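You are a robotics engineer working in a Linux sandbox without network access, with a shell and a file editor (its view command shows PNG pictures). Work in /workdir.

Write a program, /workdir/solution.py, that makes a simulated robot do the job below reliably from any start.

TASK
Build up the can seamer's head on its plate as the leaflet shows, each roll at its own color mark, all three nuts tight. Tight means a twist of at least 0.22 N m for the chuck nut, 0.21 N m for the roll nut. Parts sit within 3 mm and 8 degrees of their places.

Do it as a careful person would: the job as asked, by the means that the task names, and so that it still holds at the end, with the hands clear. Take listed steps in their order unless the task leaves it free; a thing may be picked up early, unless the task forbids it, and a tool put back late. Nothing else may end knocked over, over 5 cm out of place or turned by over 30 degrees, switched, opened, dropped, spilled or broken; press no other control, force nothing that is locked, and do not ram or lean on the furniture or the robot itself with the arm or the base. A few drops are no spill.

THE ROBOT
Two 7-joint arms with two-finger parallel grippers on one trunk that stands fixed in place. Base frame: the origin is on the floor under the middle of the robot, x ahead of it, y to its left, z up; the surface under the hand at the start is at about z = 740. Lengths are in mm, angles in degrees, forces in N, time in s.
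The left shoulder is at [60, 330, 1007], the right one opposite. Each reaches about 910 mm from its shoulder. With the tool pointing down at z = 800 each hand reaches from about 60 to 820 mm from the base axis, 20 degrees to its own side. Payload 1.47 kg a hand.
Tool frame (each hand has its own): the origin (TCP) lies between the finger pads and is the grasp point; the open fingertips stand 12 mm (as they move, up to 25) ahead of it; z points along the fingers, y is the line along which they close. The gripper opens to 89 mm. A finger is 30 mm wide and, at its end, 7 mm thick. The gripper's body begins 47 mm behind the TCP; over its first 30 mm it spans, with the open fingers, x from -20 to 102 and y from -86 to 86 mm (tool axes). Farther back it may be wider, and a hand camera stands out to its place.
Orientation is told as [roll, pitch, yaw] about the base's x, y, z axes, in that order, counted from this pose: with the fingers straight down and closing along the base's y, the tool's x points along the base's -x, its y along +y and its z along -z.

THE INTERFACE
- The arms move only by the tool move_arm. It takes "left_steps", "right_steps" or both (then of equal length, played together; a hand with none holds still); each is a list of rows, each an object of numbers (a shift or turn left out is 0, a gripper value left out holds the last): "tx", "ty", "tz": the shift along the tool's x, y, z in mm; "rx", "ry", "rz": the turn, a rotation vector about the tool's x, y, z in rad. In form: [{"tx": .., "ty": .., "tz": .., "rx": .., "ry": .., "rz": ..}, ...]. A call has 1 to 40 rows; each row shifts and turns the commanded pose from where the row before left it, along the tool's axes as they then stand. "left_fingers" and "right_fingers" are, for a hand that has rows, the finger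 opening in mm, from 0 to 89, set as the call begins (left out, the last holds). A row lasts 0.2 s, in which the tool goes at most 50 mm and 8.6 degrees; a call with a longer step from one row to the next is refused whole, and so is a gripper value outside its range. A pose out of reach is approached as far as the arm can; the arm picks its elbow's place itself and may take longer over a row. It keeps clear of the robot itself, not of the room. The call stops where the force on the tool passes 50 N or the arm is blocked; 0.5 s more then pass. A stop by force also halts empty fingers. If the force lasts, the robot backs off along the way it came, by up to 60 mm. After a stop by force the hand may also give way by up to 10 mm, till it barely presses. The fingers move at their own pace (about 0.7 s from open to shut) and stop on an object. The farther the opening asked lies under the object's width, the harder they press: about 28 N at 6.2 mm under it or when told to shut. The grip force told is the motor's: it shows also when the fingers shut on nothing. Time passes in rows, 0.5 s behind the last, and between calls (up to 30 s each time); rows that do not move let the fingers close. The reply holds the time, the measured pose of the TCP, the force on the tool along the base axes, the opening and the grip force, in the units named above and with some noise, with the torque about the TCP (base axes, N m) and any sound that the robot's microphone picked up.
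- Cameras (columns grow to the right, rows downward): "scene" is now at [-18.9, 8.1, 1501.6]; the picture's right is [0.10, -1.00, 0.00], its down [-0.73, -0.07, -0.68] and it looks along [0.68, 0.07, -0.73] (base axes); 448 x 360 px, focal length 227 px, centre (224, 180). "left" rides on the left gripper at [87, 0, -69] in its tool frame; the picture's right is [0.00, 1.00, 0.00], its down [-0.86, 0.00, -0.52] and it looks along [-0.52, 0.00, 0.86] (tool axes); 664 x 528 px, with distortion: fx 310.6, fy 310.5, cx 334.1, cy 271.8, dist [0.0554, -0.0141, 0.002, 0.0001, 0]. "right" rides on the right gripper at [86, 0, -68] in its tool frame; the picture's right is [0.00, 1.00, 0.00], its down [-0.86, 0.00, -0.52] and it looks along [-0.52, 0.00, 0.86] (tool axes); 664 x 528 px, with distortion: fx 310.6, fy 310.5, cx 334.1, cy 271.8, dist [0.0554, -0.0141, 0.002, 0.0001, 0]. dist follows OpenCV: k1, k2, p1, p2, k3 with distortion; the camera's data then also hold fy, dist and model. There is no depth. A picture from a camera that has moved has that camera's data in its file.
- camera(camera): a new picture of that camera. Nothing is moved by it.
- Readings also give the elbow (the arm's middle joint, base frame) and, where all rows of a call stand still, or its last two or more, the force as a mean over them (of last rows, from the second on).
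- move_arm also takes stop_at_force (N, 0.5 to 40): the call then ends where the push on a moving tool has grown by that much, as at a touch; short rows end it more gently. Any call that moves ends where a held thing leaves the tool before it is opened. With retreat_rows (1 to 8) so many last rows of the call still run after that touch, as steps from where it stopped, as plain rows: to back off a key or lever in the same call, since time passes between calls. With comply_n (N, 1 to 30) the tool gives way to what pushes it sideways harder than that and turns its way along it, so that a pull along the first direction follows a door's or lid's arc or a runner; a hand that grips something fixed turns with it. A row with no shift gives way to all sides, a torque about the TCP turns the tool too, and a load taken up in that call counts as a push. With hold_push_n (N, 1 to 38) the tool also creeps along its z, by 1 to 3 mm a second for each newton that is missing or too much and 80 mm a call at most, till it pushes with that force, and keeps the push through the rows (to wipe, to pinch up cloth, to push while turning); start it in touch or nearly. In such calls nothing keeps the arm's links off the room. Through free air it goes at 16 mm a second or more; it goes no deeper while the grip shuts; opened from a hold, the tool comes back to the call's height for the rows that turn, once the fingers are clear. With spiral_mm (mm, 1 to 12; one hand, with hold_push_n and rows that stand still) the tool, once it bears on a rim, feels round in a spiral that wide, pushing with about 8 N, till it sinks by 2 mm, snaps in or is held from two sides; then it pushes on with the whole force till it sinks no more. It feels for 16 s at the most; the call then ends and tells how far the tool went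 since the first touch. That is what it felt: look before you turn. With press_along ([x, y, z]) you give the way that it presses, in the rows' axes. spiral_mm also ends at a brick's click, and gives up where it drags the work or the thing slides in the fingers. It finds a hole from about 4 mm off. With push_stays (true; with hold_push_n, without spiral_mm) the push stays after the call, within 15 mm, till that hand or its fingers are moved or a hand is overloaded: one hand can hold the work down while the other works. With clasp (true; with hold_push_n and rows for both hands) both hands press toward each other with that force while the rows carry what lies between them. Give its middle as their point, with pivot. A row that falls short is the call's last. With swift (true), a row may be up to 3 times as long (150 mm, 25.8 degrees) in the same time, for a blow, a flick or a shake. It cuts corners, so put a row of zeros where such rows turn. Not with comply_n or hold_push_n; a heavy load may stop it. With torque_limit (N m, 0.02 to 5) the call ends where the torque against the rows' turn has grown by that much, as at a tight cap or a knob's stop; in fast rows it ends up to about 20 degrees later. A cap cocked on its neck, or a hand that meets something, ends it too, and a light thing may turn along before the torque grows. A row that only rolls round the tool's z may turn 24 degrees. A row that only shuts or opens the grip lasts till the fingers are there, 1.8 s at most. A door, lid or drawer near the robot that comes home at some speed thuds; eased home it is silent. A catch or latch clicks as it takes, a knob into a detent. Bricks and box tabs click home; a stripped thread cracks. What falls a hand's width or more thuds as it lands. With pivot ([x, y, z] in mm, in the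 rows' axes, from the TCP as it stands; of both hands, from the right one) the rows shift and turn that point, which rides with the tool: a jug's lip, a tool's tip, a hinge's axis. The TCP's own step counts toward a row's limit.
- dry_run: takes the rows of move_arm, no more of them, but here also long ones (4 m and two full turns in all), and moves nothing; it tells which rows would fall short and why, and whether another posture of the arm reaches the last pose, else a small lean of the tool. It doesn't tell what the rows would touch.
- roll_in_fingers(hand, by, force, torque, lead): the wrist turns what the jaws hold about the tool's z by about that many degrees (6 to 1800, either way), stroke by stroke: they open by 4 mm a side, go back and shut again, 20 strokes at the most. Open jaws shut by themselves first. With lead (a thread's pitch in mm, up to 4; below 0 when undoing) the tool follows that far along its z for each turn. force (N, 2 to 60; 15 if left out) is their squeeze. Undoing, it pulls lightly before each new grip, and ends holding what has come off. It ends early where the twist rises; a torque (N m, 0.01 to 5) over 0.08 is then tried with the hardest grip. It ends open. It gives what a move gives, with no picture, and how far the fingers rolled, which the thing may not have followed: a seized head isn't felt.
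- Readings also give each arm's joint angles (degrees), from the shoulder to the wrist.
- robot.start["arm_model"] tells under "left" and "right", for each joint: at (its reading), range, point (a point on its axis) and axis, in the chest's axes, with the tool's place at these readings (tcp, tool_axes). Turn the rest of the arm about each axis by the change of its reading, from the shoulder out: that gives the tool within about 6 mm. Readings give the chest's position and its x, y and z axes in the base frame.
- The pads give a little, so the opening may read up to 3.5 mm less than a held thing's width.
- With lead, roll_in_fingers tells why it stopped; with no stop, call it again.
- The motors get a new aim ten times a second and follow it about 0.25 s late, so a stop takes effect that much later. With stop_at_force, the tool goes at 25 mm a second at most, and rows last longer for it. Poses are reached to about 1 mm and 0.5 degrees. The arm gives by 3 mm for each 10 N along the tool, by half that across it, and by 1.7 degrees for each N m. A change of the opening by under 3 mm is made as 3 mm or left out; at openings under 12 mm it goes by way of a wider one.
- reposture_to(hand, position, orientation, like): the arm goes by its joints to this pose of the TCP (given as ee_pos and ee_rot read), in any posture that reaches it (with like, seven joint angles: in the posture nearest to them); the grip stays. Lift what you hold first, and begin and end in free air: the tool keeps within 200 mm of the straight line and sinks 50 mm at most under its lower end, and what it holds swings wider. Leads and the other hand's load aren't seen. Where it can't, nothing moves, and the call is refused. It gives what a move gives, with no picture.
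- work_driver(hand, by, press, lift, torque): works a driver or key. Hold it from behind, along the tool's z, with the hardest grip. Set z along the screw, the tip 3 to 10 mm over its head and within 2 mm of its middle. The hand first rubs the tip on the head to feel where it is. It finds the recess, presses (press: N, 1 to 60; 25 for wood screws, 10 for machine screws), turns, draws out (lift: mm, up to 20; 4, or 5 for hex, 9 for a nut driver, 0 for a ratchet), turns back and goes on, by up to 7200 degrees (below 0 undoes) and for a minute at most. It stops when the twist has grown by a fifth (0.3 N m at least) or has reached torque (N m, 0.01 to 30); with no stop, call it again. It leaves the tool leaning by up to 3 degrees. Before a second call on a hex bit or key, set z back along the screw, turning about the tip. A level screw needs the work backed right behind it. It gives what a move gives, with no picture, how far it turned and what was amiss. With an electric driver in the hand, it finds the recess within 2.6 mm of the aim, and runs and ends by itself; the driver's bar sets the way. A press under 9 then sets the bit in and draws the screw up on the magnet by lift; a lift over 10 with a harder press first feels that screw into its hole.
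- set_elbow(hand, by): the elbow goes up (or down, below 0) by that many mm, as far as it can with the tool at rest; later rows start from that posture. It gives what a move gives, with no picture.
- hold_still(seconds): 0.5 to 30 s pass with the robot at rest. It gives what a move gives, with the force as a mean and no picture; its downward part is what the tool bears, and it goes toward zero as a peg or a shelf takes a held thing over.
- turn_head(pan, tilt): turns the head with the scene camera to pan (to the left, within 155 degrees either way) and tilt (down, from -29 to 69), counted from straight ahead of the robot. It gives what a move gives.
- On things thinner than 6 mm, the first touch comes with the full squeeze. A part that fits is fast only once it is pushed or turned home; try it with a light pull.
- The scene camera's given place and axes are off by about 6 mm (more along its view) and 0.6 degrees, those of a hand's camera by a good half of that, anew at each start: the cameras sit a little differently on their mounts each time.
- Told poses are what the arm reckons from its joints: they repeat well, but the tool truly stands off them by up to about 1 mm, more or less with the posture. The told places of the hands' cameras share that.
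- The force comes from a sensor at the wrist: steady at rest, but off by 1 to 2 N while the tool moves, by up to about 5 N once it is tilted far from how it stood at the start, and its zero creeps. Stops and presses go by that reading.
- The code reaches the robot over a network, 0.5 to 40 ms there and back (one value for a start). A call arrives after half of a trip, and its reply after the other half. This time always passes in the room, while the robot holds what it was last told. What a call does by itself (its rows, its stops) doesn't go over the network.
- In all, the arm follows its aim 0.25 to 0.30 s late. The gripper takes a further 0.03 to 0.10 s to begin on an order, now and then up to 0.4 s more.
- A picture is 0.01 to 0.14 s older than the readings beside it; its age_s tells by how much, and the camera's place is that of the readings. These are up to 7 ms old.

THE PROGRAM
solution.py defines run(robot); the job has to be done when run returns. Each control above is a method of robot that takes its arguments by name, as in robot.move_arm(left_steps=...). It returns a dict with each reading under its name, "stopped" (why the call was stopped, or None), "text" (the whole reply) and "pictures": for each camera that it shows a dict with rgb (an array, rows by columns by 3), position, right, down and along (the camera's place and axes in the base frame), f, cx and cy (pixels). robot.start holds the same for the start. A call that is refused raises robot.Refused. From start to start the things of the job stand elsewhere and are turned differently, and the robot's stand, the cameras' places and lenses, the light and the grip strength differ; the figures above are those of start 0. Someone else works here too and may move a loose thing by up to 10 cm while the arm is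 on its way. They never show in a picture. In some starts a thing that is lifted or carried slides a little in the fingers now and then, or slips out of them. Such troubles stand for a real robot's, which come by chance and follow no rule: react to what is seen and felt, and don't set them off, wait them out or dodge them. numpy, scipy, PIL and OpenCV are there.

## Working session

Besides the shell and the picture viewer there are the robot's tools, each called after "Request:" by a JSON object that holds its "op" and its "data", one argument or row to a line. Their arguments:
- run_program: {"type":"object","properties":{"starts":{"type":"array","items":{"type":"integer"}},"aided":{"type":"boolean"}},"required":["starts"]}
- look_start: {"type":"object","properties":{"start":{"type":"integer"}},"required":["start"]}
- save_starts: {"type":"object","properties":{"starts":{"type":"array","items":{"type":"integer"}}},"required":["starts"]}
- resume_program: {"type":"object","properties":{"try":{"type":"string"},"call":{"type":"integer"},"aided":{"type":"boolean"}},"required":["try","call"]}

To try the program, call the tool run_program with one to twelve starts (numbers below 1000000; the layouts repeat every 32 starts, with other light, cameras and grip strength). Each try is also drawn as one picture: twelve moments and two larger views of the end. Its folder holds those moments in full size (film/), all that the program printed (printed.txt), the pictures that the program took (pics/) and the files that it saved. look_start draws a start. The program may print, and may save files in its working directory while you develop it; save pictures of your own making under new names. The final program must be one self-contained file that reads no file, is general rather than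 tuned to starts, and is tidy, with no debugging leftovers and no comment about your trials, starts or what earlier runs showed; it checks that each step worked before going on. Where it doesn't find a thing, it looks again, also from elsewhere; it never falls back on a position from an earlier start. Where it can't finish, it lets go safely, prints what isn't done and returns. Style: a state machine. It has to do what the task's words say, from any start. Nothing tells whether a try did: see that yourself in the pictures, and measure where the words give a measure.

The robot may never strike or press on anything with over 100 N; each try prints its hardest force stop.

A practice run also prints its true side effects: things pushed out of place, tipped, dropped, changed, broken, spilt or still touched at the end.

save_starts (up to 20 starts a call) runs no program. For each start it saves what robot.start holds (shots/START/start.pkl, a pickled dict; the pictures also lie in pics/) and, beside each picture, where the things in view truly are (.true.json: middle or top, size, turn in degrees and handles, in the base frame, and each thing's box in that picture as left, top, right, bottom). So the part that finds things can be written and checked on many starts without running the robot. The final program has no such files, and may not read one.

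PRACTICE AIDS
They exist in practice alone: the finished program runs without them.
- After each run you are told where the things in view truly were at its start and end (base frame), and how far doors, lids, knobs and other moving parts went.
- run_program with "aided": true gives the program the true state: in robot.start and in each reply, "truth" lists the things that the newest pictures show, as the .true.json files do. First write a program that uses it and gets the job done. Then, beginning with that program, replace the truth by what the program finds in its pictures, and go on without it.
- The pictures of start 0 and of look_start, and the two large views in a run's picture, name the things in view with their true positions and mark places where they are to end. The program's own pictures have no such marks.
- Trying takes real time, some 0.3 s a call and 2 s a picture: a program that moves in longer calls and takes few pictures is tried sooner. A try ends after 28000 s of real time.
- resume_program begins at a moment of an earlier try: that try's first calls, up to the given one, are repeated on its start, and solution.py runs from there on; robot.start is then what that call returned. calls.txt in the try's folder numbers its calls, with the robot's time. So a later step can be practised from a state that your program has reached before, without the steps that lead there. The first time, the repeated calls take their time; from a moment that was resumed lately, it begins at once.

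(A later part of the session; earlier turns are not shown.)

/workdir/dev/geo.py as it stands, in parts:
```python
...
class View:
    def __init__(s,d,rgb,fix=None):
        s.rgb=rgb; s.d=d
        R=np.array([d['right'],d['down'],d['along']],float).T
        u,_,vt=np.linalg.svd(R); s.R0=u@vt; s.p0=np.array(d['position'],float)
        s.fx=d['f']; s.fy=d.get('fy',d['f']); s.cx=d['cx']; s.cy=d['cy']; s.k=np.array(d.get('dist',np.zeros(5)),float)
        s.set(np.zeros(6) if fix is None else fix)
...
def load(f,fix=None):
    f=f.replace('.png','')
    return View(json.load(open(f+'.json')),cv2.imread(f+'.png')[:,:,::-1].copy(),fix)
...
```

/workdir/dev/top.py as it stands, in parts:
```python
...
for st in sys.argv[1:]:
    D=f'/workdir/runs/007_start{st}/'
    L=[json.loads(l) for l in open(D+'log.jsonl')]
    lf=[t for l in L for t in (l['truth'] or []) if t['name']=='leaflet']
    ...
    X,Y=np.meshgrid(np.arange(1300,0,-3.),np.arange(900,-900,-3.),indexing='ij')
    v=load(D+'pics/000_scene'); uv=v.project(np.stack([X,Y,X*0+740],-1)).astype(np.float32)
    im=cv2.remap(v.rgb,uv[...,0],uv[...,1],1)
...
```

View /workdir/pics/a.png

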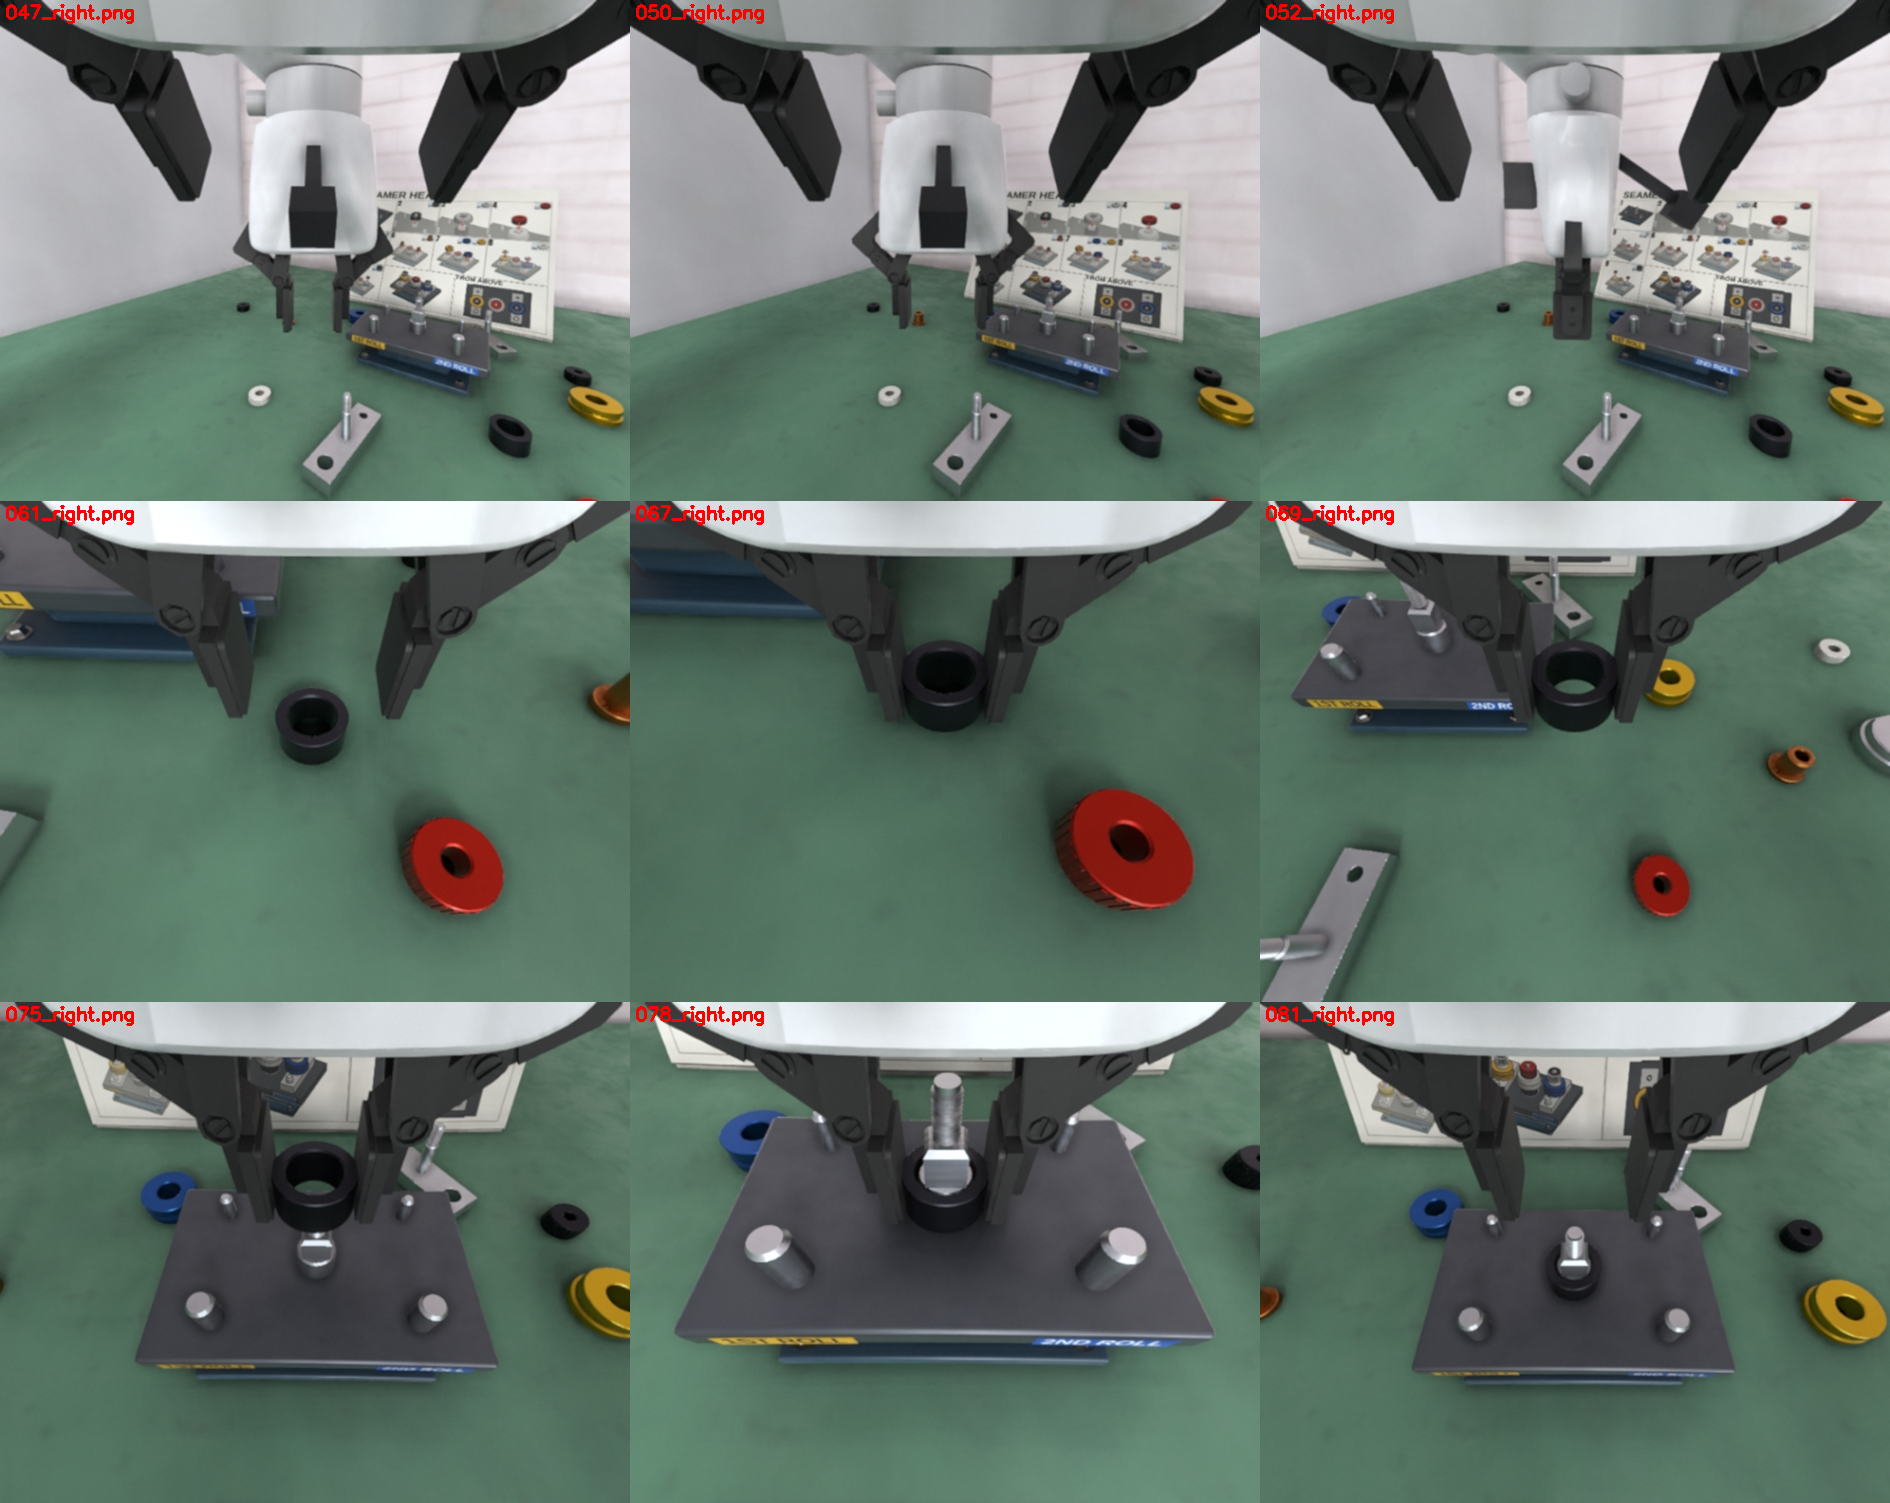

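```bash
mkdir -p /workdir/src; cd /workdir/src; cat > a_geometry.py <<'E'
"""Builds up the can seamer's head on its plate, in the leaflet's order.

Lengths are in mm, angles in degrees, forces in N; a pose is a 4 x 4 matrix.
"""
from dataclasses import dataclass, field
from enum import Enum, auto
from functools import lru_cache

import cv2
import numpy as np
from scipy.ndimage import gaussian_filter1d
from scipy.spatial.transform import Rotation

TABLE = 740.0
PLATE_TOP = TABLE + 44.0
UP = np.array([0.0, 0.0, 1.0])


# ------------------------------------------------------------------ geometry

def pose_at(position, axes=None):
    pose = np.eye(4)
    pose[:3, 3] = position
    if axes is not None:
        pose[:3, :3] = axes
    return pose


def turn(degrees, axis=UP):
    return Rotation.from_rotvec(np.radians(degrees) * np.asarray(axis, float)).as_matrix()


def carry(pose, points):
    return np.asarray(points, float) @ pose[:3, :3].T + pose[:3, 3]


def shifted(pose, shift):
    return pose_at(pose[:3, 3] + shift, pose[:3, :3])


def inverse(pose):
    return pose_at(-pose[:3, 3] @ pose[:3, :3], pose[:3, :3].T)


def unit(vectors):
    return vectors / (np.linalg.norm(vectors, axis=-1, keepdims=True) + 1e-12)


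def bearing(vector):
    return np.degrees(np.arctan2(vector[1], vector[0]))


def wrapped(angle, period=360.0):
    return (angle + period / 2) % period - period / 2


def angle_between(a, b):
    return np.degrees(np.arccos(np.clip(unit(a) @ unit(b), -1, 1)))


def gap(a, b):
    """Level distance between the origins of two poses."""
    return np.linalg.norm(a[:2, 3] - b[:2, 3])


class Solid:
    """An upright cylinder (size is a radius) or box (size is two half widths)."""

    def __init__(self, size, low, high, x=0.0, y=0.0, rounding=0.8, chamfer=0.0):
        self.is_round = np.isscalar(size)
        self.half = np.array([*np.broadcast_to(size, 2), (high - low) / 2], float)
        self.centre = np.array([x, y, (low + high) / 2], float)
        self.rounding, self.chamfer = rounding, chamfer

    def distance(self, points):
        offset = points - self.centre
        beyond = np.abs(offset) - self.half
        if self.is_round:
            radial = np.hypot(offset[..., 0], offset[..., 1]) - self.half[0]
            beyond = np.stack([radial, beyond[..., 2]], -1)
        return np.linalg.norm(np.maximum(beyond, 0), axis=-1) + np.minimum(beyond.max(-1), 0)

    def entry(self, eye, rays, grow):
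        """How far along each ray the solid begins; infinite for a miss."""
        start, half = eye - self.centre, self.half + grow
        near, far = 0.0, np.inf
        for k in [2] if self.is_round else range(3):
            step = 1 / (rays[..., k] + 1e-12)
            middle, spread = -start[k] * step, half[k] * np.abs(step)
            near, far = np.maximum(near, middle - spread), np.minimum(far, middle + spread)
        if self.is_round:
            level = rays[..., 0] ** 2 + rays[..., 1] ** 2 + 1e-12
            middle = -(rays[..., :2] @ start[:2]) / level
            spread = np.sqrt(np.maximum(middle ** 2 - (start[:2] @ start[:2] - half[0] ** 2) / level, 0))
            near, far = np.maximum(near, middle - spread), np.minimum(far, middle + spread)
        return np.where(near < far, near, np.inf)

    def rim(self, height, spacing, inset=0.0):
        """Points round the solid at a height over its centre, and the wall's normals there."""
        half = self.half - inset
        if self.is_round:
            angles = np.linspace(0, 2 * np.pi, max(10, int(2 * np.pi * half[0] / spacing)), endpoint=False)
            normals = np.c_[np.cos(angles), np.sin(angles), 0 * angles]
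            points = normals * half[0]
        else:
            points, normals = [], []
            for across, along in ((0, 1), (1, 0)):
                count = max(3, int(2 * half[along] / spacing))
                steps = np.linspace(-half[along], half[along], count + 2)[1:-1, None] * np.eye(3)[along]
                for normal in (np.eye(3)[across], -np.eye(3)[across]):
                    points.append(steps + normal * half[across])
                    normals.append(np.tile(normal, (count, 1)))
            points, normals = np.vstack(points), np.vstack(normals)
        return points + self.centre + height * UP, normals

    def edges(self, eye, spacing, hollow=False):
        """The edges that face the eye: their corners, where they seem to lie, and their directions."""
        top, slope = self.half[2], self.chamfer
        points, wall = self.rim(top, spacing, slope)
        groups = [(points, -wall if hollow else wall, UP + 0 * wall)]
        if not hollow:
            points, wall = self.rim(-top, spacing)
            groups.append((points, wall, -UP + 0 * wall))
        if slope:
            points, wall = self.rim(top - slope, spacing)
            groups.append((points, wall, unit(wall + UP)))
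        found = []
        for points, one, other in groups:
            sight = unit(eye - points)
            a, b = (one * sight).sum(1, keepdims=True), (other * sight).sum(1, keepdims=True)
            bulge = unit(np.where(a * b < 0, np.abs(b) * one + np.abs(a) * other, one + other))
            seeming = points + (0 if slope else self.rounding) * (bulge - one - other)
            found.append(np.stack([points, seeming, unit(np.cross(one, other))], 1)[np.maximum(a, b)[:, 0] > 0])
        if self.is_round and not hollow:
            sight = (eye - self.centre) * [1, 1, 0]
            aside = np.degrees(np.arccos(min(1.0, self.half[0] / (np.linalg.norm(sight) + 1e-9))))
            heights = np.arange(1.5 - top, top - 1 - slope, spacing)[:, None] * UP
            for side in (aside, -aside):
                points = self.centre + turn(side) @ unit(sight) * self.half[0] + heights
                found.append(np.stack([points, points, UP + 0 * points], 1))
        return np.vstack(found)

    def skin(self, spacing):
        """Points all over the surface."""
        steps = [np.linspace(-h, h, int(np.ceil(2 * h / spacing)) + 1) for h in self.half]
        if self.is_round:
            return np.vstack([self.rim(height, spacing)[0] for height in steps[2]])
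        points = np.stack(np.meshgrid(*steps), -1).reshape(-1, 3)
        return points[np.isclose(np.abs(points), self.half).any(1)] + self.centre


@dataclass(eq=False)
class Shape:
    """Solids and holes in a thing's own frame, whose origin is the middle of its foot."""
    name: str
    solids: list
    holes: list = field(default_factory=list)
    colour: str = ""
    period: float = 0.0   # turn after which it fits again; 0 for a round thing
    girth: float = 0.0    # width where the fingers take it
    tips: float = 2.0     # height of the fingertips over its foot in the grip

    @property
    def height(self):
        return max(solid.centre[2] + solid.half[2] for solid in self.solids)


@dataclass(eq=False)
class Thing:
    shape: Shape
    pose: np.ndarray
    score: float = 0.0

    def distance(self, points):
        local = carry(inverse(self.pose), points)
        return np.min([solid.distance(local) for solid in self.shape.solids], 0)

    def entry(self, eye, rays, grow=0.0):
        eye, rays = carry(inverse(self.pose), eye), rays @ self.pose[:3, :3]
        return np.min([solid.entry(eye, rays, grow) for solid in self.shape.solids], 0)

    def edges(self, eye, spacing, blockers):
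        """Points and directions, in its own frame, of the edges that the eye can see."""
        local = carry(inverse(self.pose), eye)
        edges = np.vstack([solid.edges(local, spacing) for solid in self.shape.solids]
                          + [hole.edges(local, spacing, True) for hole in self.shape.holes])
        rays = carry(self.pose, edges[:, 0]) - eye
        seen = self.entry(eye, rays, -0.15) > 1
        for blocker, margin in blockers:
            seen &= blocker.entry(eye, rays, margin) > 1
        return edges[seen, 1], edges[seen, 2]


def ring(name, radius, height, bore, colour, tips=2.0):
    return Shape(name, [Solid(radius, 0, height)], [Solid(bore, 0, height)], colour, 0, 2 * radius, tips)


SPACER = ring("chuck spacer", 18, 19, 12, "black")
CHUCK = Shape("seaming chuck", [Solid(26, 0, 9), Solid(22.5, 9, 17)], [Solid((8.4, 8.4), 0, 17)], "pale", 90, 52)
CHUCK_NUT = ring("chuck nut", 17, 16, 5.1, "red")
ARM = Shape("roll arm", [Solid((50, 15), 0, 14), Solid(5, 14, 43), Solid(4, 43, 60, chamfer=1)],
            [Solid(7.3, 0, 14, x=-36), Solid(4.3, 0, 14, x=36)], "pale", 360, 10, 17)
BUSHING = Shape("bushing", [Solid(13, 0, 4), Solid(9, 4, 23, chamfer=1.5)], [Solid(5.2, 0, 23)], "bronze", 0, 18, 6)
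GOLD_ROLL = ring("gold roll", 23, 17, 9.3, "gold", 8.5)
BLUE_ROLL = ring("blue roll", 23, 17, 9.3, "blue", 8.5)
COLLAR = ring("thrust collar", 13.5, 8, 5.2, "pale", 1.5)
ROLL_NUT = ring("roll nut", 14, 14, 4.3, "black")
PARTS = (SPACER, CHUCK, CHUCK_NUT, ARM, BUSHING, GOLD_ROLL, BLUE_ROLL, COLLAR, ROLL_NUT)

STUD_Y = 58.0
PLATE = Shape("plate", [Solid((60, 95), -12, 0, rounding=2), Solid(11.5, 0, 17.5, chamfer=1),
                        Solid((8, 8), 17.5, 35.4, chamfer=2), Solid(5, 35.4, 55, chamfer=1.2)]
              + [Solid(radius, 0, height, x, y, chamfer=1.6)
                 for x, radius, height in ((-36, 7, 24), (36, 4, 18.5)) for y in (STUD_Y, -STUD_Y)])
PEDESTAL = Shape("pedestal", [Solid((54, 88), TABLE - PLATE_TOP, -12)])
LEAFLET = Shape("leaflet", [Solid((40, 210), 0, 297, x=40)])
LEAFLET_LEAN = 27.0


def tip_reach(opening):
    """How far the fingertips stand ahead of the TCP; they swing on 55 mm links."""
    return np.sqrt(55.0 ** 2 - (opening / 2 - 9.035) ** 2) - 30.04


@lru_cache(maxsize=None)
def hand_shape(opening):
    """The gripper in its tool frame, without the camera."""
    tip, inner = tip_reach(opening), opening / 2
    solids = [Solid((30, 52), -62, -46), Solid((37, 58), -165, -62), Solid((10, 25), -118, -68, x=-46)]
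    for side in (1, -1):
        for width, near, far, start, end in ((15, 0, 7, 0, 7), (15, 0, 14, 7, 37), (10, 0, 20, 37, 50),
                                             (10, 2, 34, 50, 62), (10, 2, 49, 62, 95)):
            solids.append(Solid((width, (far - near) / 2), tip - end, tip - start, y=side * (inner + (near + far) / 2)))
    return Shape("hand", solids)


CAMERA_HOUSING = Solid((18, 17), -95, -46, x=86)
E
cat > b_vision.py <<'E'


# -------------------------------------------------------------------- vision

class View:
    """One picture with its camera; mount corrects the camera's told place (mm) and aim (degrees)."""

    def __init__(self, picture, mount=np.zeros(6), tool=None, blockers=()):
        self.image = np.asarray(picture["rgb"], np.float32)
        u, _, vt = np.linalg.svd(np.array([picture["right"], picture["down"], picture["along"]], float).T)
        self.told = pose_at(picture["position"], u @ vt)
        self.focal = np.array([picture["f"], picture.get("fy", picture["f"])], float)
        self.centre = np.array([picture["cx"], picture["cy"]], float)
        self.lens = np.array(picture.get("dist", np.zeros(5)), float)
        self.tool, self.blockers = tool, list(blockers)
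        self.remount(mount)

    def remount(self, mount):
        self.mount = mount
        self.pose = self.told @ pose_at(mount[:3], turn(1, mount[3:]))
        self.eye = self.pose[:3, 3]

    def project(self, points):
        seen = (points - self.eye) @ self.pose[:3, :3]
        x, y = (np.clip(seen[..., k] / np.maximum(seen[..., 2], 1), -1.6, 1.6) for k in (0, 1))
        k1, k2, p1, p2, k3 = self.lens
        r2 = np.minimum(x * x + y * y, 2.5)
        scale = 1 + r2 * (k1 + r2 * (k2 + r2 * k3))
        return self.centre + self.focal * np.stack([x * scale + 2 * p1 * x * y + p2 * (r2 + 2 * x * x),
                                                    y * scale + 2 * p2 * x * y + p1 * (r2 + 2 * y * y)], -1)

    def rays(self, pixels):
        matrix = np.array([[self.focal[0], 0, self.centre[0]], [0, self.focal[1], self.centre[1]], [0, 0, 1]])
        flat = cv2.undistortPoints(np.array(pixels, float).reshape(-1, 1, 2), matrix, self.lens)[:, 0]
        return (np.c_[flat, np.ones(len(flat))] @ self.pose[:3, :3].T).reshape(*np.shape(pixels)[:-1], 3)

    def on_level(self, rays, height):
        return self.eye + rays * (height - self.eye[2]) / np.minimum(rays[..., 2:], -1e-3)

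    def inside(self, pixels, border=3):
        return ((pixels >= border) & (pixels < np.array(self.image.shape[1::-1]) - border)).all(-1)


def sample(image, pixels, mode=cv2.INTER_LINEAR):
    return cv2.remap(image, np.asarray(pixels, np.float32), None, mode)


def find_edges(view, pixels, normals, reach):
    """Offset along each normal to the likeliest edge within reach (px), and that edge's strength."""
    offsets = np.arange(-reach - 2, reach + 2.01, 0.25)
    line, along = pixels[:, None] + normals[:, None] * offsets[:, None], normals[:, None, ::-1] * [1, -1]
    profile = sum(sample(view.image, line + k * along, cv2.INTER_CUBIC) for k in (-1, 0, 1)) / 3
    slope = 4 * np.linalg.norm(gaussian_filter1d(profile, 2, axis=1, order=1), axis=2)
    before, here, after, offsets = slope[:, :-2], slope[:, 1:-1], slope[:, 2:], offsets[1:-1]
    peaks = (here > before) & (here >= after) & (np.abs(offsets) <= reach)
    best = np.arange(len(pixels)), np.argmax(peaks * here * np.exp(-0.5 * (offsets / reach) ** 2), 1)
    a, b, c = before[best], here[best], after[best]
    return offsets[best[1]] + 0.125 * (a - c) / np.minimum(a - 2 * b + c, -1e-6), b * peaks[best]


def fit_edges(views, thing, slack, reaches, axes=np.eye(3), others=(), mount_slack=np.zeros(6)):
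    """Moves the thing, and if allowed the camera's mount, till its edges lie on those in the pictures.

    slack holds the expected errors along and about the axes; the result is the share of edges found.
    """
    spread = np.r_[slack, mount_slack].astype(float)
    free = np.flatnonzero(spread)
    first, mount, change, support = thing.pose, views[0].mount, np.zeros(12), 0.0
    middle = carry(first, thing.shape.solids[0].centre)

    def apply(delta):
        spin = turn(1, axes @ delta[3:6])
        thing.pose = pose_at(middle + axes @ delta[:3] - spin @ middle, spin) @ first
        if spread[6:].any():
            for view in views:
                view.remount(mount + delta[6:])

    for reach in reaches:
        matches = []
        for view in views:
            spacing = max(1.5, 4 * np.linalg.norm(view.eye - middle) / view.focal[0])
            points, tangents = thing.edges(view.eye, spacing, view.blockers + [(other, 0.0) for other in others])
            pixels = view.project(carry(thing.pose, points))
            normals = unit(view.project(carry(thing.pose, points + 0.1 * tangents)) - pixels)[:, ::-1] * [1, -1]
            keep = view.inside(pixels)
            if keep.sum() > 5:
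                offsets, strength = find_edges(view, pixels[keep], normals[keep], reach)
                found = pixels[keep] + normals[keep] * offsets[:, None]
                matches.append((view, points[keep], normals[keep], found, np.clip((strength - 1.5) / 6, 0, 1)))
        if not matches:
            return 0.0
        trust = np.concatenate([match[4] for match in matches])

        def misses(delta):
            apply(delta)
            return np.concatenate([((view.project(carry(thing.pose, points)) - found) * normals).sum(1)
                                   for view, points, normals, found, _ in matches])

        miss = misses(change)
        slopes = np.stack([(misses(change + 0.01 * np.eye(12)[k]) - miss) / 0.01 for k in free], 1)
        step = np.zeros(len(free))
        for _ in range(5):
            weights = 0.5 * trust / (1 + (4 * (miss + slopes @ step) / reach) ** 2)
            step = -np.linalg.solve(slopes.T @ (slopes * weights[:, None]) + np.diag(spread[free] ** -2),
                                    slopes.T @ (miss * weights) + change[free] / spread[free] ** 2)
        change[free] += step
        support = np.mean(trust * np.exp(-0.5 * (misses(change) / 0.7) ** 2))
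    return support
E
cat > ../dev/lib.py <<'E'
import glob,json,os,sys,time,types
_src=''.join(open(f).read() for f in sorted(glob.glob('/workdir/src/[a-y]_*.py')))
open('/workdir/dev/main.py','w').write(_src)
from main import *
import main
R0=np.diag([-1.,1,-1])
def pic(f):
    f=f.replace('.png',''); d=json.load(open(f+'.json')); d['rgb']=cv2.imread(f+'.png')[:,:,::-1].copy(); return d
def tour(st):
    D=f'/workdir/runs/007_start{st}/'; L=[json.loads(l) for l in open(D+'log.jsonl')]
    fs=[f for f in sorted(glob.glob(D+'pics/*.png')) if '/000_' not in f]; out={'left':[],'right':[]}
    for f,l in zip(fs,L):
        T=pose_at(l['pos'],Rotation.from_euler('xyz',l['rot'],degrees=True).as_matrix()@R0)
        v=View(pic(f),tool=T,blockers=[(Thing(hand_shape(89),T),2.5)]); v.truth=l['truth']; v.f=f; out[l['h']].append(v)
    out['scene']=View(pic(D+'pics/000_scene')); return out
TOURS=[1,2,4,6,7,8,10,11,12,13]
def draw(v,things,half=None,n=400,others=(),C=None):
    th=things[0]; C=carry(th.pose,[0,0,th.shape.height/3]) if C is None else C; c=v.project(C)
    h=(half or th.shape.solids[0].half[:2].max()*1.35+12)*310/np.linalg.norm(v.eye-C); s=n/(2*h)
    M=np.array([[-s,0,n/2+s*c[0]],[0,-s,n/2+s*c[1]]]); im=cv2.warpAffine(v.image,M,(n,n),flags=cv2.INTER_CUBIC)
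    im=(255*(np.clip(im,0,255)/255)**.75).astype(np.uint8)
    for th in things:
        P,_=th.edges(v.eye,max(1.5,4*np.linalg.norm(v.eye-C)/310),v.blockers+[(o,0) for o in list(others)+things if o is not th])
        for a in v.project(carry(th.pose,P)): cv2.circle(im,tuple((M@[*a,1]*16).astype(int).tolist()),14,(0,255,255),-1,cv2.LINE_AA,4)
    return im
def sheet(ims,cols,f='/workdir/pics/a.png'):
    ims=list(ims)
    while len(ims)%cols: ims.append(ims[0]*0)
    cv2.imwrite(f,np.vstack([np.hstack(ims[i:i+cols]) for i in range(0,len(ims),cols)])[:,:,::-1])
np.set_printoptions(precision=2,suppress=True,linewidth=200)
E
cd ../dev; cat > t1.py <<'E'
from lib import *
NAME={'chuck spacer':SPACER,'seaming chuck':CHUCK,'chuck nut':CHUCK_NUT,'roll arm':ARM,'bronze bushing':BUSHING,'gold seaming roll':GOLD_ROLL,'blue seaming roll':BLUE_ROLL,'thrust collar':COLLAR,'roll nut':ROLL_NUT}
import matplotlib
E
python -c "import matplotlib; print(matplotlib.__version__)"; python - <<'E'
import sys; sys.path.insert(0,'/workdir/dev')
from lib import *
# hand mask overlay
ims=[]
import re
for f,w in [('003_left',89),('008_left',None),('013_left',None),('061_right',None),('067_right',36),('095_right',52)]:
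    print(f)
print(open('/workdir/runs/005_start0/calls.txt').read()[:1500])
E
```

```text
003_left
008_left
013_left
061_right
067_right
095_right
1 2.0 s move_arm
2 3.8 s move_arm
3 3.8 s camera
4 5.6 s move_arm
5 5.6 s camera
6 7.4 s move_arm
7 7.4 s camera
8 9.2 s move_arm
9 9.2 s camera
10 11.0 s move_arm
11 11.1 s camera
12 12.9 s move_arm
13 12.9 s camera
14 14.7 s move_arm
15 14.7 s camera
16 16.9 s move_arm
17 20.4 s move_arm
18 21.4 s hold_still
19 22.6 s move_arm
20 24.4 s move_arm
21 27.2 s move_arm
22 28.2 s hold_still
23 29.4 s move_arm
24 31.2 s move_arm
25 34.8 s move_arm
26 35.8 s hold_still
27 37.0 s move_arm
28 38.8 s move_arm
29 44.3 s move_arm
30 45.4 s hold_still
31 46.5 s move_arm
32 49.9 s move_arm
33 51.1 s move_arm
34 52.9 s move_arm
35 55.5 s move_arm
36 57.8 s move_arm
37 59.2 s move_arm
38 59.2 s camera
39 60.8 s move_arm
40 60.9 s camera
41 64.6 s move_arm
42 64.7 s camera
43 67.3 s move_arm
44 71.2 s move_arm
45 73.4 s move_arm
46 74.8 s move_arm
47 75.8 s move_arm
48 76.8 s move_arm
49 76.8 s camera
50 78.2 s move_arm
51 79.2 s move_arm
52 80.1 s move_arm
53 81.7 s move_arm
54 81.8 s camera
55 83.3 s move_arm
56 83.4 s camera
57 85.2 s move_arm
58 86.3 s move_arm
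59 87.3 s move_arm
60 88.3 s move_arm
61 88.3 s camera
62 95.5 s move_arm
63 95.6 s camera
64 97.2 s move_arm
65 98.5 s move_arm
66 98.6 s camera
67 101.4 s move_arm
68 102.8 s move_arm
69 103.7 s move_arm
70 104.7 s move_arm
71 104.7 s camera
72 106.3 s move_arm
73 107.3 s move_arm
74 108.3 s move_arm
75 109.9 s move_arm
76 109.9 s camera
77 111.5 s move_arm
78 111.5 s camera
79 114.3 s move_arm
80 115.5 s move_arm
81 116.5 s movTraceback (most recent call last):
  File "<string>", line 1, in <module>
    import matplotlib; print(matplotlib.__version__)
    ^^^^^^^^^^^^^^^^^
ModuleNotFoundError: No module named 'matplotlib'
```

```bash
cd /workdir/src; cat >> b_vision.py <<'E'


def tints(view):
    """Redness, blueness and brightness of each pixel, as logarithms against the table's colour."""
    rows, columns = view.image.shape[:2]
    pixels = np.stack(np.meshgrid(np.arange(4, columns, 8), np.arange(4, rows, 8)), -1)
    rays = view.rays(pixels)
    spots = view.on_level(rays, TABLE)
    table = (np.abs(spots[..., 0] - 600) < 350) & (np.abs(spots[..., 1]) < 550)
    for blocker, margin in view.blockers:
        table &= np.isinf(blocker.entry(view.eye, rays, margin))
    logs = np.log(cv2.GaussianBlur(view.image, (0, 0), 0.6) + 6)
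    red, green, blue = np.moveaxis(logs - np.median(logs[4::8, 4::8][table], 0), -1, 0)
    return red - green, blue - green, (red + green + blue) / 3


def match_outline(view, mask, height, centre, span, yaws, weights):
    """Best level pose, near centre, for a pattern of weights(x, y) laid over a mask seen from above."""
    cell = 3.0
    steps = np.arange(-span - 260, span + 260, cell)
    grid = np.stack(np.broadcast_arrays(centre[0] + steps[:, None], centre[1] + steps, height), -1)
    above = sample(mask, view.project(grid))
    allowed = (np.abs(steps[:, None]) <= span) & (np.abs(steps) <= span)
    x, y = np.meshgrid(*[np.arange(-84, 85) * cell] * 2, indexing="ij")
    best = -np.inf, None
    for yaw in yaws:
        cos, sin = turn(yaw)[:2, 0]
        pattern = weights(cos * x + sin * y, cos * y - sin * x).astype(np.float32)
        scores = cv2.filter2D(above, -1, pattern / np.abs(pattern).sum(), borderType=cv2.BORDER_CONSTANT) * allowed
        if scores.max() > best[0]:
            best = scores.max(), pose_at(grid[np.unravel_index(scores.argmax(), scores.shape)], turn(yaw))
    return best


def find_plate(view, centre, span):
    """The plate as a grey rectangle with table round it, or None."""
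    def weights(x, y):
        beyond = np.maximum(np.abs(x) - 60, np.abs(y) - 95)
        return 1.0 * ((beyond < 0) & (beyond > -25)) - 1.0 * ((beyond > 0) & (beyond < 18))

    red, _, bright = tints(view)
    grey = (red > 0.15) & (red < 0.7) & (bright < 0.3) & (bright > -0.75)
    score, pose = match_outline(view, 2 * grey.astype(np.float32) - 1, PLATE_TOP, centre, span, range(-40, 41, 2), weights)
    return Thing(PLATE, pose, score) if score > 0.3 else None
E
cd ../dev; cat > t1.py <<'E'
from lib import *
import pickle
cal={}; ims=[]
for st in TOURS:
    t=tour(st); p=find_plate(t['scene'],(640,0),350)
    print(st,'scene',p and (p.pose[:2,3],round(p.score,2)))
    for h in('left','right'):
        vs=t[h][:6] if (st,h)!=(6,'right') else t[h][1:6]; t0=time.time()
        p=find_plate(vs[0],(640,0),250); r=p.pose[:2,3].copy(),bearing(p.pose[:,0]),p.score
        ms=np.array([6,6,6,.6,.6,.6])
        fit_edges(vs[:1],p,[10,10,0,0,0,3],(10,6,4))
        for n in range(2,len(vs)+1): fit_edges(vs[:n],p,[6,6,0,0,0,1],(14,10,6),mount_slack=ms)
        s=fit_edges(vs,p,[3,3,0,0,0,1],(5,3,2,2,1.5),mount_slack=ms)
        loc=[]
        for v in vs:
            q=Thing(PLATE,p.pose); fit_edges([v],q,[2,2,0,0,0,0],(2,1.5)); loc.append(gap(q.pose,p.pose))
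        print('  ',h,r[0],round(r[1]),round(r[2],2),'->',p.pose[:2,3],round(bearing(p.pose[:,0]),2),'sup %.2f'%s,vs[0].mount,np.array(loc),'%.1fs'%(time.time()-t0))
        cal[st,h]=(vs[0].mount,p.pose)
        if st in(1,7) and h=='left': ims+=[draw(v,[p],125,600) for v in vs[1::2]]
pickle.dump(cal,open('cal.pkl','wb')); sheet(ims,3)
E
python t1.py
```

```text
1 scene (array([690.,  59.]), np.float32(0.79))
   left [679.  60.] 0 0.9 -> [689.49  60.47] 0.01 sup 0.69 [-0.58  3.03  2.46 -0.49  0.07  0.05] [0.67 0.47 0.3  0.04 0.1  0.5 ] 0.9s
   right [688.  57.] 0 0.89 -> [689.14  58.72] -0.45 sup 0.70 [ 1.97 -0.07 -2.71 -0.06 -0.31 -0.18] [0.27 0.62 0.27 0.21 0.2  0.36] 0.9s
2 scene (array([648.,  65.]), np.float32(0.7))
   left [646.  66.] 0 0.9 -> [640.21  58.99] -0.01 sup 0.74 [-5.22 -3.62 -6.39 -0.06 -0.14 -0.06] [0.38 0.09 0.09 0.12 0.06 0.09] 0.9s
   right [631.  54.] 0 0.88 -> [641.36  59.21] -0.16 sup 0.73 [ 2.2   5.01  4.19 -0.24  0.02  0.17] [0.06 0.06 0.13 0.2  0.27 0.17] 0.9s
4 scene (array([642., 116.]), np.float32(0.78))
   left [637. 111.] 0 0.94 -> [640.41 110.82] 0.1 sup 0.59 [-1.45 -0.65 -0.94 -0.36  0.2  -0.2 ] [0.11 0.1  0.11 0.11 0.09 0.2 ] 0.9s
   right [631. 111.] 0 0.89 -> [639.28 110.86] -0.01 sup 0.71 [-2.04  4.13  0.99 -0.25 -0.06  0.07] [0.03 0.3  0.11 0.12 0.07 0.23] 0.9s
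6 scene (array([687., -85.]), np.float32(0.73))
   left [691. -93.] 0 0.81 -> [689.04 -90.28] 0.15 sup 0.70 [ 2.73 -1.86  4.34 -0.01 -0.09  0.21] [0.12 0.29 0.05 0.11 0.07 0.27] 0.9s
   right [688. -93.] 0 0.93 -> [688.86 -90.72] -0.18 sup 0.67 [ 0.66  2.53 -4.45  0.17  0.01  0.27] [0.11 0.26 0.14 0.07 0.07] 0.8s
7 scene (array([639.,  11.]), np.float32(0.67))
   left [640.  18.] 0 0.92 -> [640.65  11.03] 0.42 sup 0.71 [-5.76  0.38 -0.99  0.13  0.19 -0.43] [0.15 0.21 0.23 0.06 0.17 0.02] 1.0s
   right [640.   9.] 0 0.87 -> [639.68  10.56] -0.17 sup 0.72 [  2.59   1.3  -14.02  -0.24  -0.17   0.21] [0.13 0.13 0.15 0.05 0.16 0.58] 1.0s
8 scene (array([612.,  65.]), np.float32(0.82))
   left [634.  54.] 0 0.93 -> [639.86  59.64] -0.2 sup 0.73 [ 0.97  0.01  2.39 -0.39  0.55  0.25] [0.11 0.39 0.13 0.13 0.07 0.47] 1.0s
   right [637.  54.] 0 0.91 -> [639.58  55.96] -0.76 sup 0.63 [ 3.87  0.08 -5.06 -0.26 -0.42  0.39] [0.65 0.72 0.23 0.88 0.07 0.67] 1.0s
10 scene (array([645., 119.]), np.float32(0.77))
   left [631. 111.] 0 0.92 -> [639.27 110.22] -0.16 sup 0.77 [-1.38  3.27 -0.61 -0.33  0.11  0.1 ] [0.14 0.06 0.1  0.06 0.11 0.23] 0.9s
   right [637. 105.] 0 0.87 -> [639.66 109.16] -0.28 sup 0.71 [ 2.53  0.34 -4.52 -0.44 -0.28  0.14] [0.11 0.58 0.46 0.11 0.22 0.26] 1.0s
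11 scene (array([645., 119.]), np.float32(0.76))
   left [634. 111.] 0 0.92 -> [639.49 110.5 ] -0.29 sup 0.75 [-2.11  1.2  -1.05 -0.32 -0.03  0.33] [0.42 0.16 0.11 0.2  0.15 0.34] 1.0s
   right [637. 111.] 0 0.86 -> [640.09 109.18] 0.0 sup 0.67 [-3.05 -0.11  2.36 -0.23 -0.12  0.15] [0.19 0.39 0.12 0.12 0.06 0.21] 1.0s
12 scene (array([654., 125.]), np.float32(0.71))
   left [640. 108.] 0 0.92 -> [639.94 110.61] -0.15 sup 0.70 [-0.02 -1.92 -0.31  0.04  0.1   0.51] [0.2  0.28 0.17 0.1  0.11 0.3 ] 0.9s
   right [640. 108.] 0 0.88 -> [639.21 109.18] -0.42 sup 0.63 [-0.96  0.12 -4.82  0.21 -0.26  0.16] [0.01 0.44 0.15 0.04 0.05 0.33] 0.9s
13 scene (array([639.,   8.]), np.float32(0.79))
   left [643.   9.] 0 0.89 -> [639.49  10.95] 0.63 sup 0.63 [ 2.36 -1.5  -8.69 -0.    0.25 -0.6 ] [0.15 0.63 0.36 0.06 0.18 0.2 ] 0.9s
   right [637.   9.] 0 0.93 -> [639.92   9.01] -0.37 sup 0.72 [ 2.54 -2.58 -1.11 -0.47 -0.4   0.29] [0.23 0.13 0.16 0.13 0.1  0.11] 0.9s
```

View /workdir/pics/a.png

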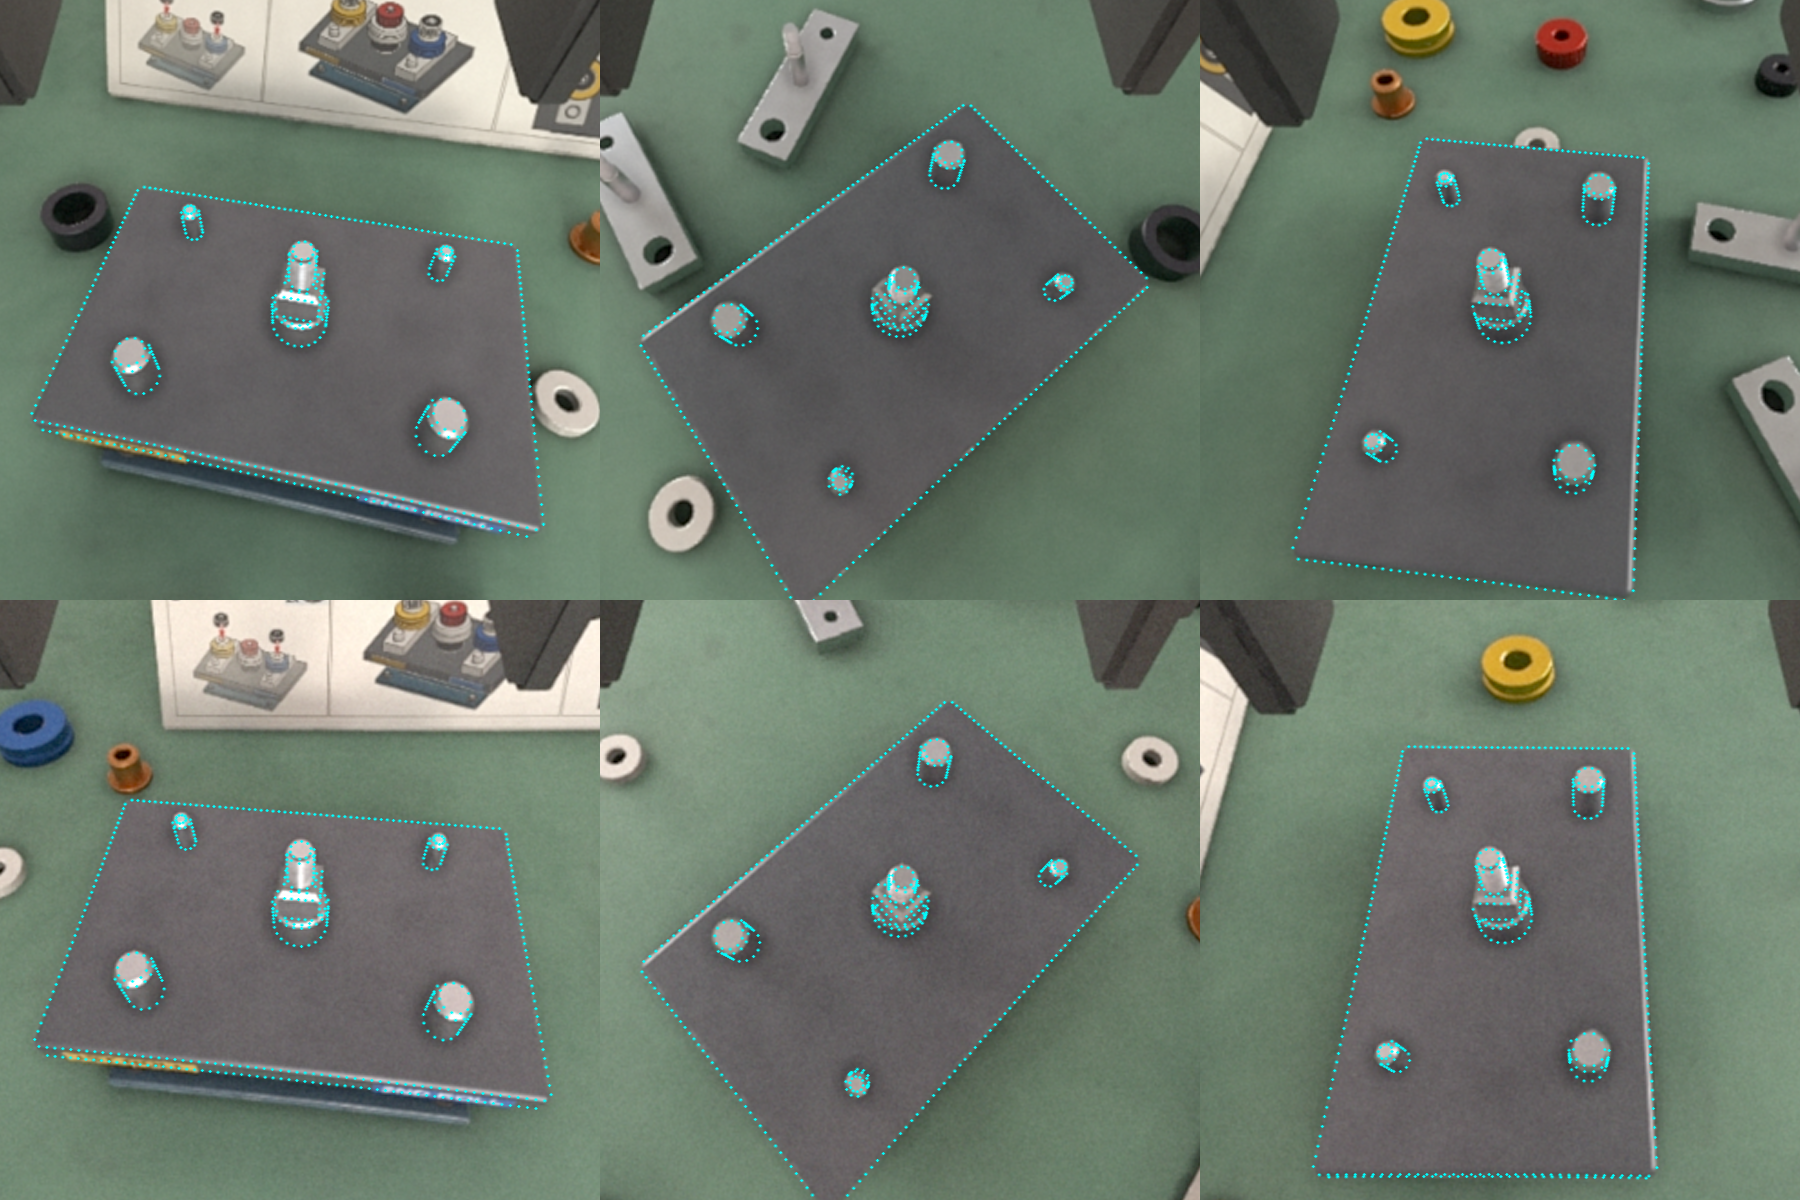

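```bash
cd /workdir/dev; cat > t2.py <<'E'
from lib import *
import pickle
cal=pickle.load(open('cal.pkl','rb')); ims=[]
for st in TOURS:
    t=tour(st)
    for h in('left','right'):
        v=t[h][2]; told=inverse(v.tool)@v.told; v.remount(cal[st,h][0]); tr=inverse(v.tool)@v.pose
        e=lambda M: np.degrees(Rotation.from_matrix(np.array([[0,1,0],[-.8572,0,-.515],[-.515,0,.8572]])@M[:3,:3]).as_rotvec())
        im=v.image; d=(im.sum(2)<150)&(np.abs(im[...,1]-im[...,0])<10); d=cv2.morphologyEx(d.astype(np.uint8),cv2.MORPH_OPEN,np.ones((5,5)))
        print(st,h,'told',told[:3,3],e(told),'fit',tr[:3,3],e(tr),v.focal,v.centre)
        c=(255*(im[290:528,60:610]/255)**.6).astype(np.uint8).copy()
        for a in v.project(carry(v.tool,[[x,y,z] for x in(-15,15) for y in(-44.4,44.4) for z in(12,5,-10,-25)])): cv2.circle(c,(int(a[0]-60),int(a[1]-290)),1,(255,0,0),-1)
        cv2.putText(c,f'{st}{h}',(230,20),0,.6,(255,255,0),2); ims.append(c)
sheet(ims[:18],3)
E
python t2.py
```

```text
1 left told [ 85.44   0.36 -69.7 ] [-0.01  0.01  0.03] fit [ 81.59  -0.22 -69.15] [-0.5   0.08  0.08] [310.6 310.5] [334.1 271.8]
1 right told [ 86.83  -0.85 -68.9 ] [-0.24 -0.04 -0.08] fit [ 88.29   1.13 -71.18] [-0.29 -0.36 -0.25] [310.6 310.5] [334.1 271.8]
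2 left told [ 88.01   0.43 -69.95] [-0.07 -0.09  0.15] fit [ 94.42  -4.77 -73.55] [-0.13 -0.23  0.09] [310.6 310.5] [334.1 271.8]
2 right told [ 86.4    0.19 -68.55] [-0.17 -0.04  0.14] fit [ 79.94   2.38 -67.56] [-0.41 -0.02  0.32] [310.6 310.5] [334.1 271.8]
4 left told [ 85.72  -0.45 -69.7 ] [-0.22  0.    0.01] fit [ 86.77  -1.91 -70.17] [-0.57  0.2  -0.19] [310.6 310.5] [334.1 271.8]
4 right told [ 87.45  -0.09 -68.6 ] [-0.05  0.02 -0.02] fit [ 83.41  -2.12 -69.87] [-0.31 -0.05  0.05] [310.6 310.5] [334.1 271.8]
6 left told [ 87.39   0.89 -70.  ] [-0.13 -0.01  0.03] fit [ 86.73   3.62 -65.32] [-0.13 -0.09  0.23] [310.6 310.5] [334.1 271.8]
6 right told [ 85.9    0.11 -68.45] [-0.13 -0.03 -0.02] fit [ 86.04   0.78 -73.57] [ 0.03 -0.02  0.25] [310.6 310.5] [334.1 271.8]
7 left told [ 86.    -0.46 -69.75] [-0.26  0.01  0.02] fit [ 86.19  -6.22 -70.79] [-0.13  0.2  -0.41] [310.6 310.5] [334.1 271.8]
7 right told [ 84.96  -0.53 -64.8 ] [-0.11  0.09  0.09] fit [ 91.08   2.04 -77.47] [-0.34 -0.09  0.3 ] [310.6 310.5] [334.1 271.8]
8 left told [ 86.96   1.07 -69.6 ] [-0.21 -0.15 -0.06] fit [ 85.72   2.04 -67.56] [-0.6   0.4   0.19] [310.6 310.5] [334.1 271.8]
8 right told [ 86.31   0.01 -68.55] [-0.21  0.06  0.11] fit [ 88.87   3.87 -72.93] [-0.47 -0.36  0.5 ] [310.6 310.5] [334.1 271.8]
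10 left told [ 86.7    1.19 -69.55] [-0.11 -0.    0.07] fit [ 84.22  -0.2  -71.76] [-0.44  0.11  0.17] [310.6 310.5] [334.1 271.8]
10 right told [ 86.21  -0.56 -68.65] [-0.2  -0.04 -0.03] fit [ 88.26   1.97 -72.7 ] [-0.63 -0.32  0.11] [310.6 310.5] [334.1 271.8]
11 left told [ 86.45   0.96 -69.75] [-0.1  -0.07  0.  ] fit [ 85.97  -1.15 -71.27] [-0.41 -0.1   0.33] [310.6 310.5] [334.1 271.8]
11 right told [ 86.3   -0.59 -68.95] [-0.16  0.02  0.05] fit [ 85.17  -3.64 -66.87] [-0.39 -0.09  0.2 ] [310.6 310.5] [334.1 271.8]
12 left told [ 85.7    0.35 -69.6 ] [-0.08 -0.01 -0.08] fit [ 87.5    0.33 -68.88] [-0.04  0.09  0.43] [310.6 310.5] [334.1 271.8]
12 right told [ 86.64  -0.75 -68.8 ] [-0.17  0.08 -0.09] fit [ 89.03  -1.71 -72.98] [ 0.04 -0.18  0.07] [310.6 310.5] [334.1 271.8]
13 left told [ 85.76   0.65 -69.55] [-0.09 -0.01  0.05] fit [ 91.54   3.02 -76.21] [-0.1   0.24 -0.56] [310.6 310.5] [334.1 271.8]
13 right told [ 87.04  -0.64 -68.8 ] [-0.13 -0.1   0.02] fit [ 89.82   1.91 -68.41] [-0.59 -0.5   0.31] [310.6 310.5] [334.1 271.8]
```

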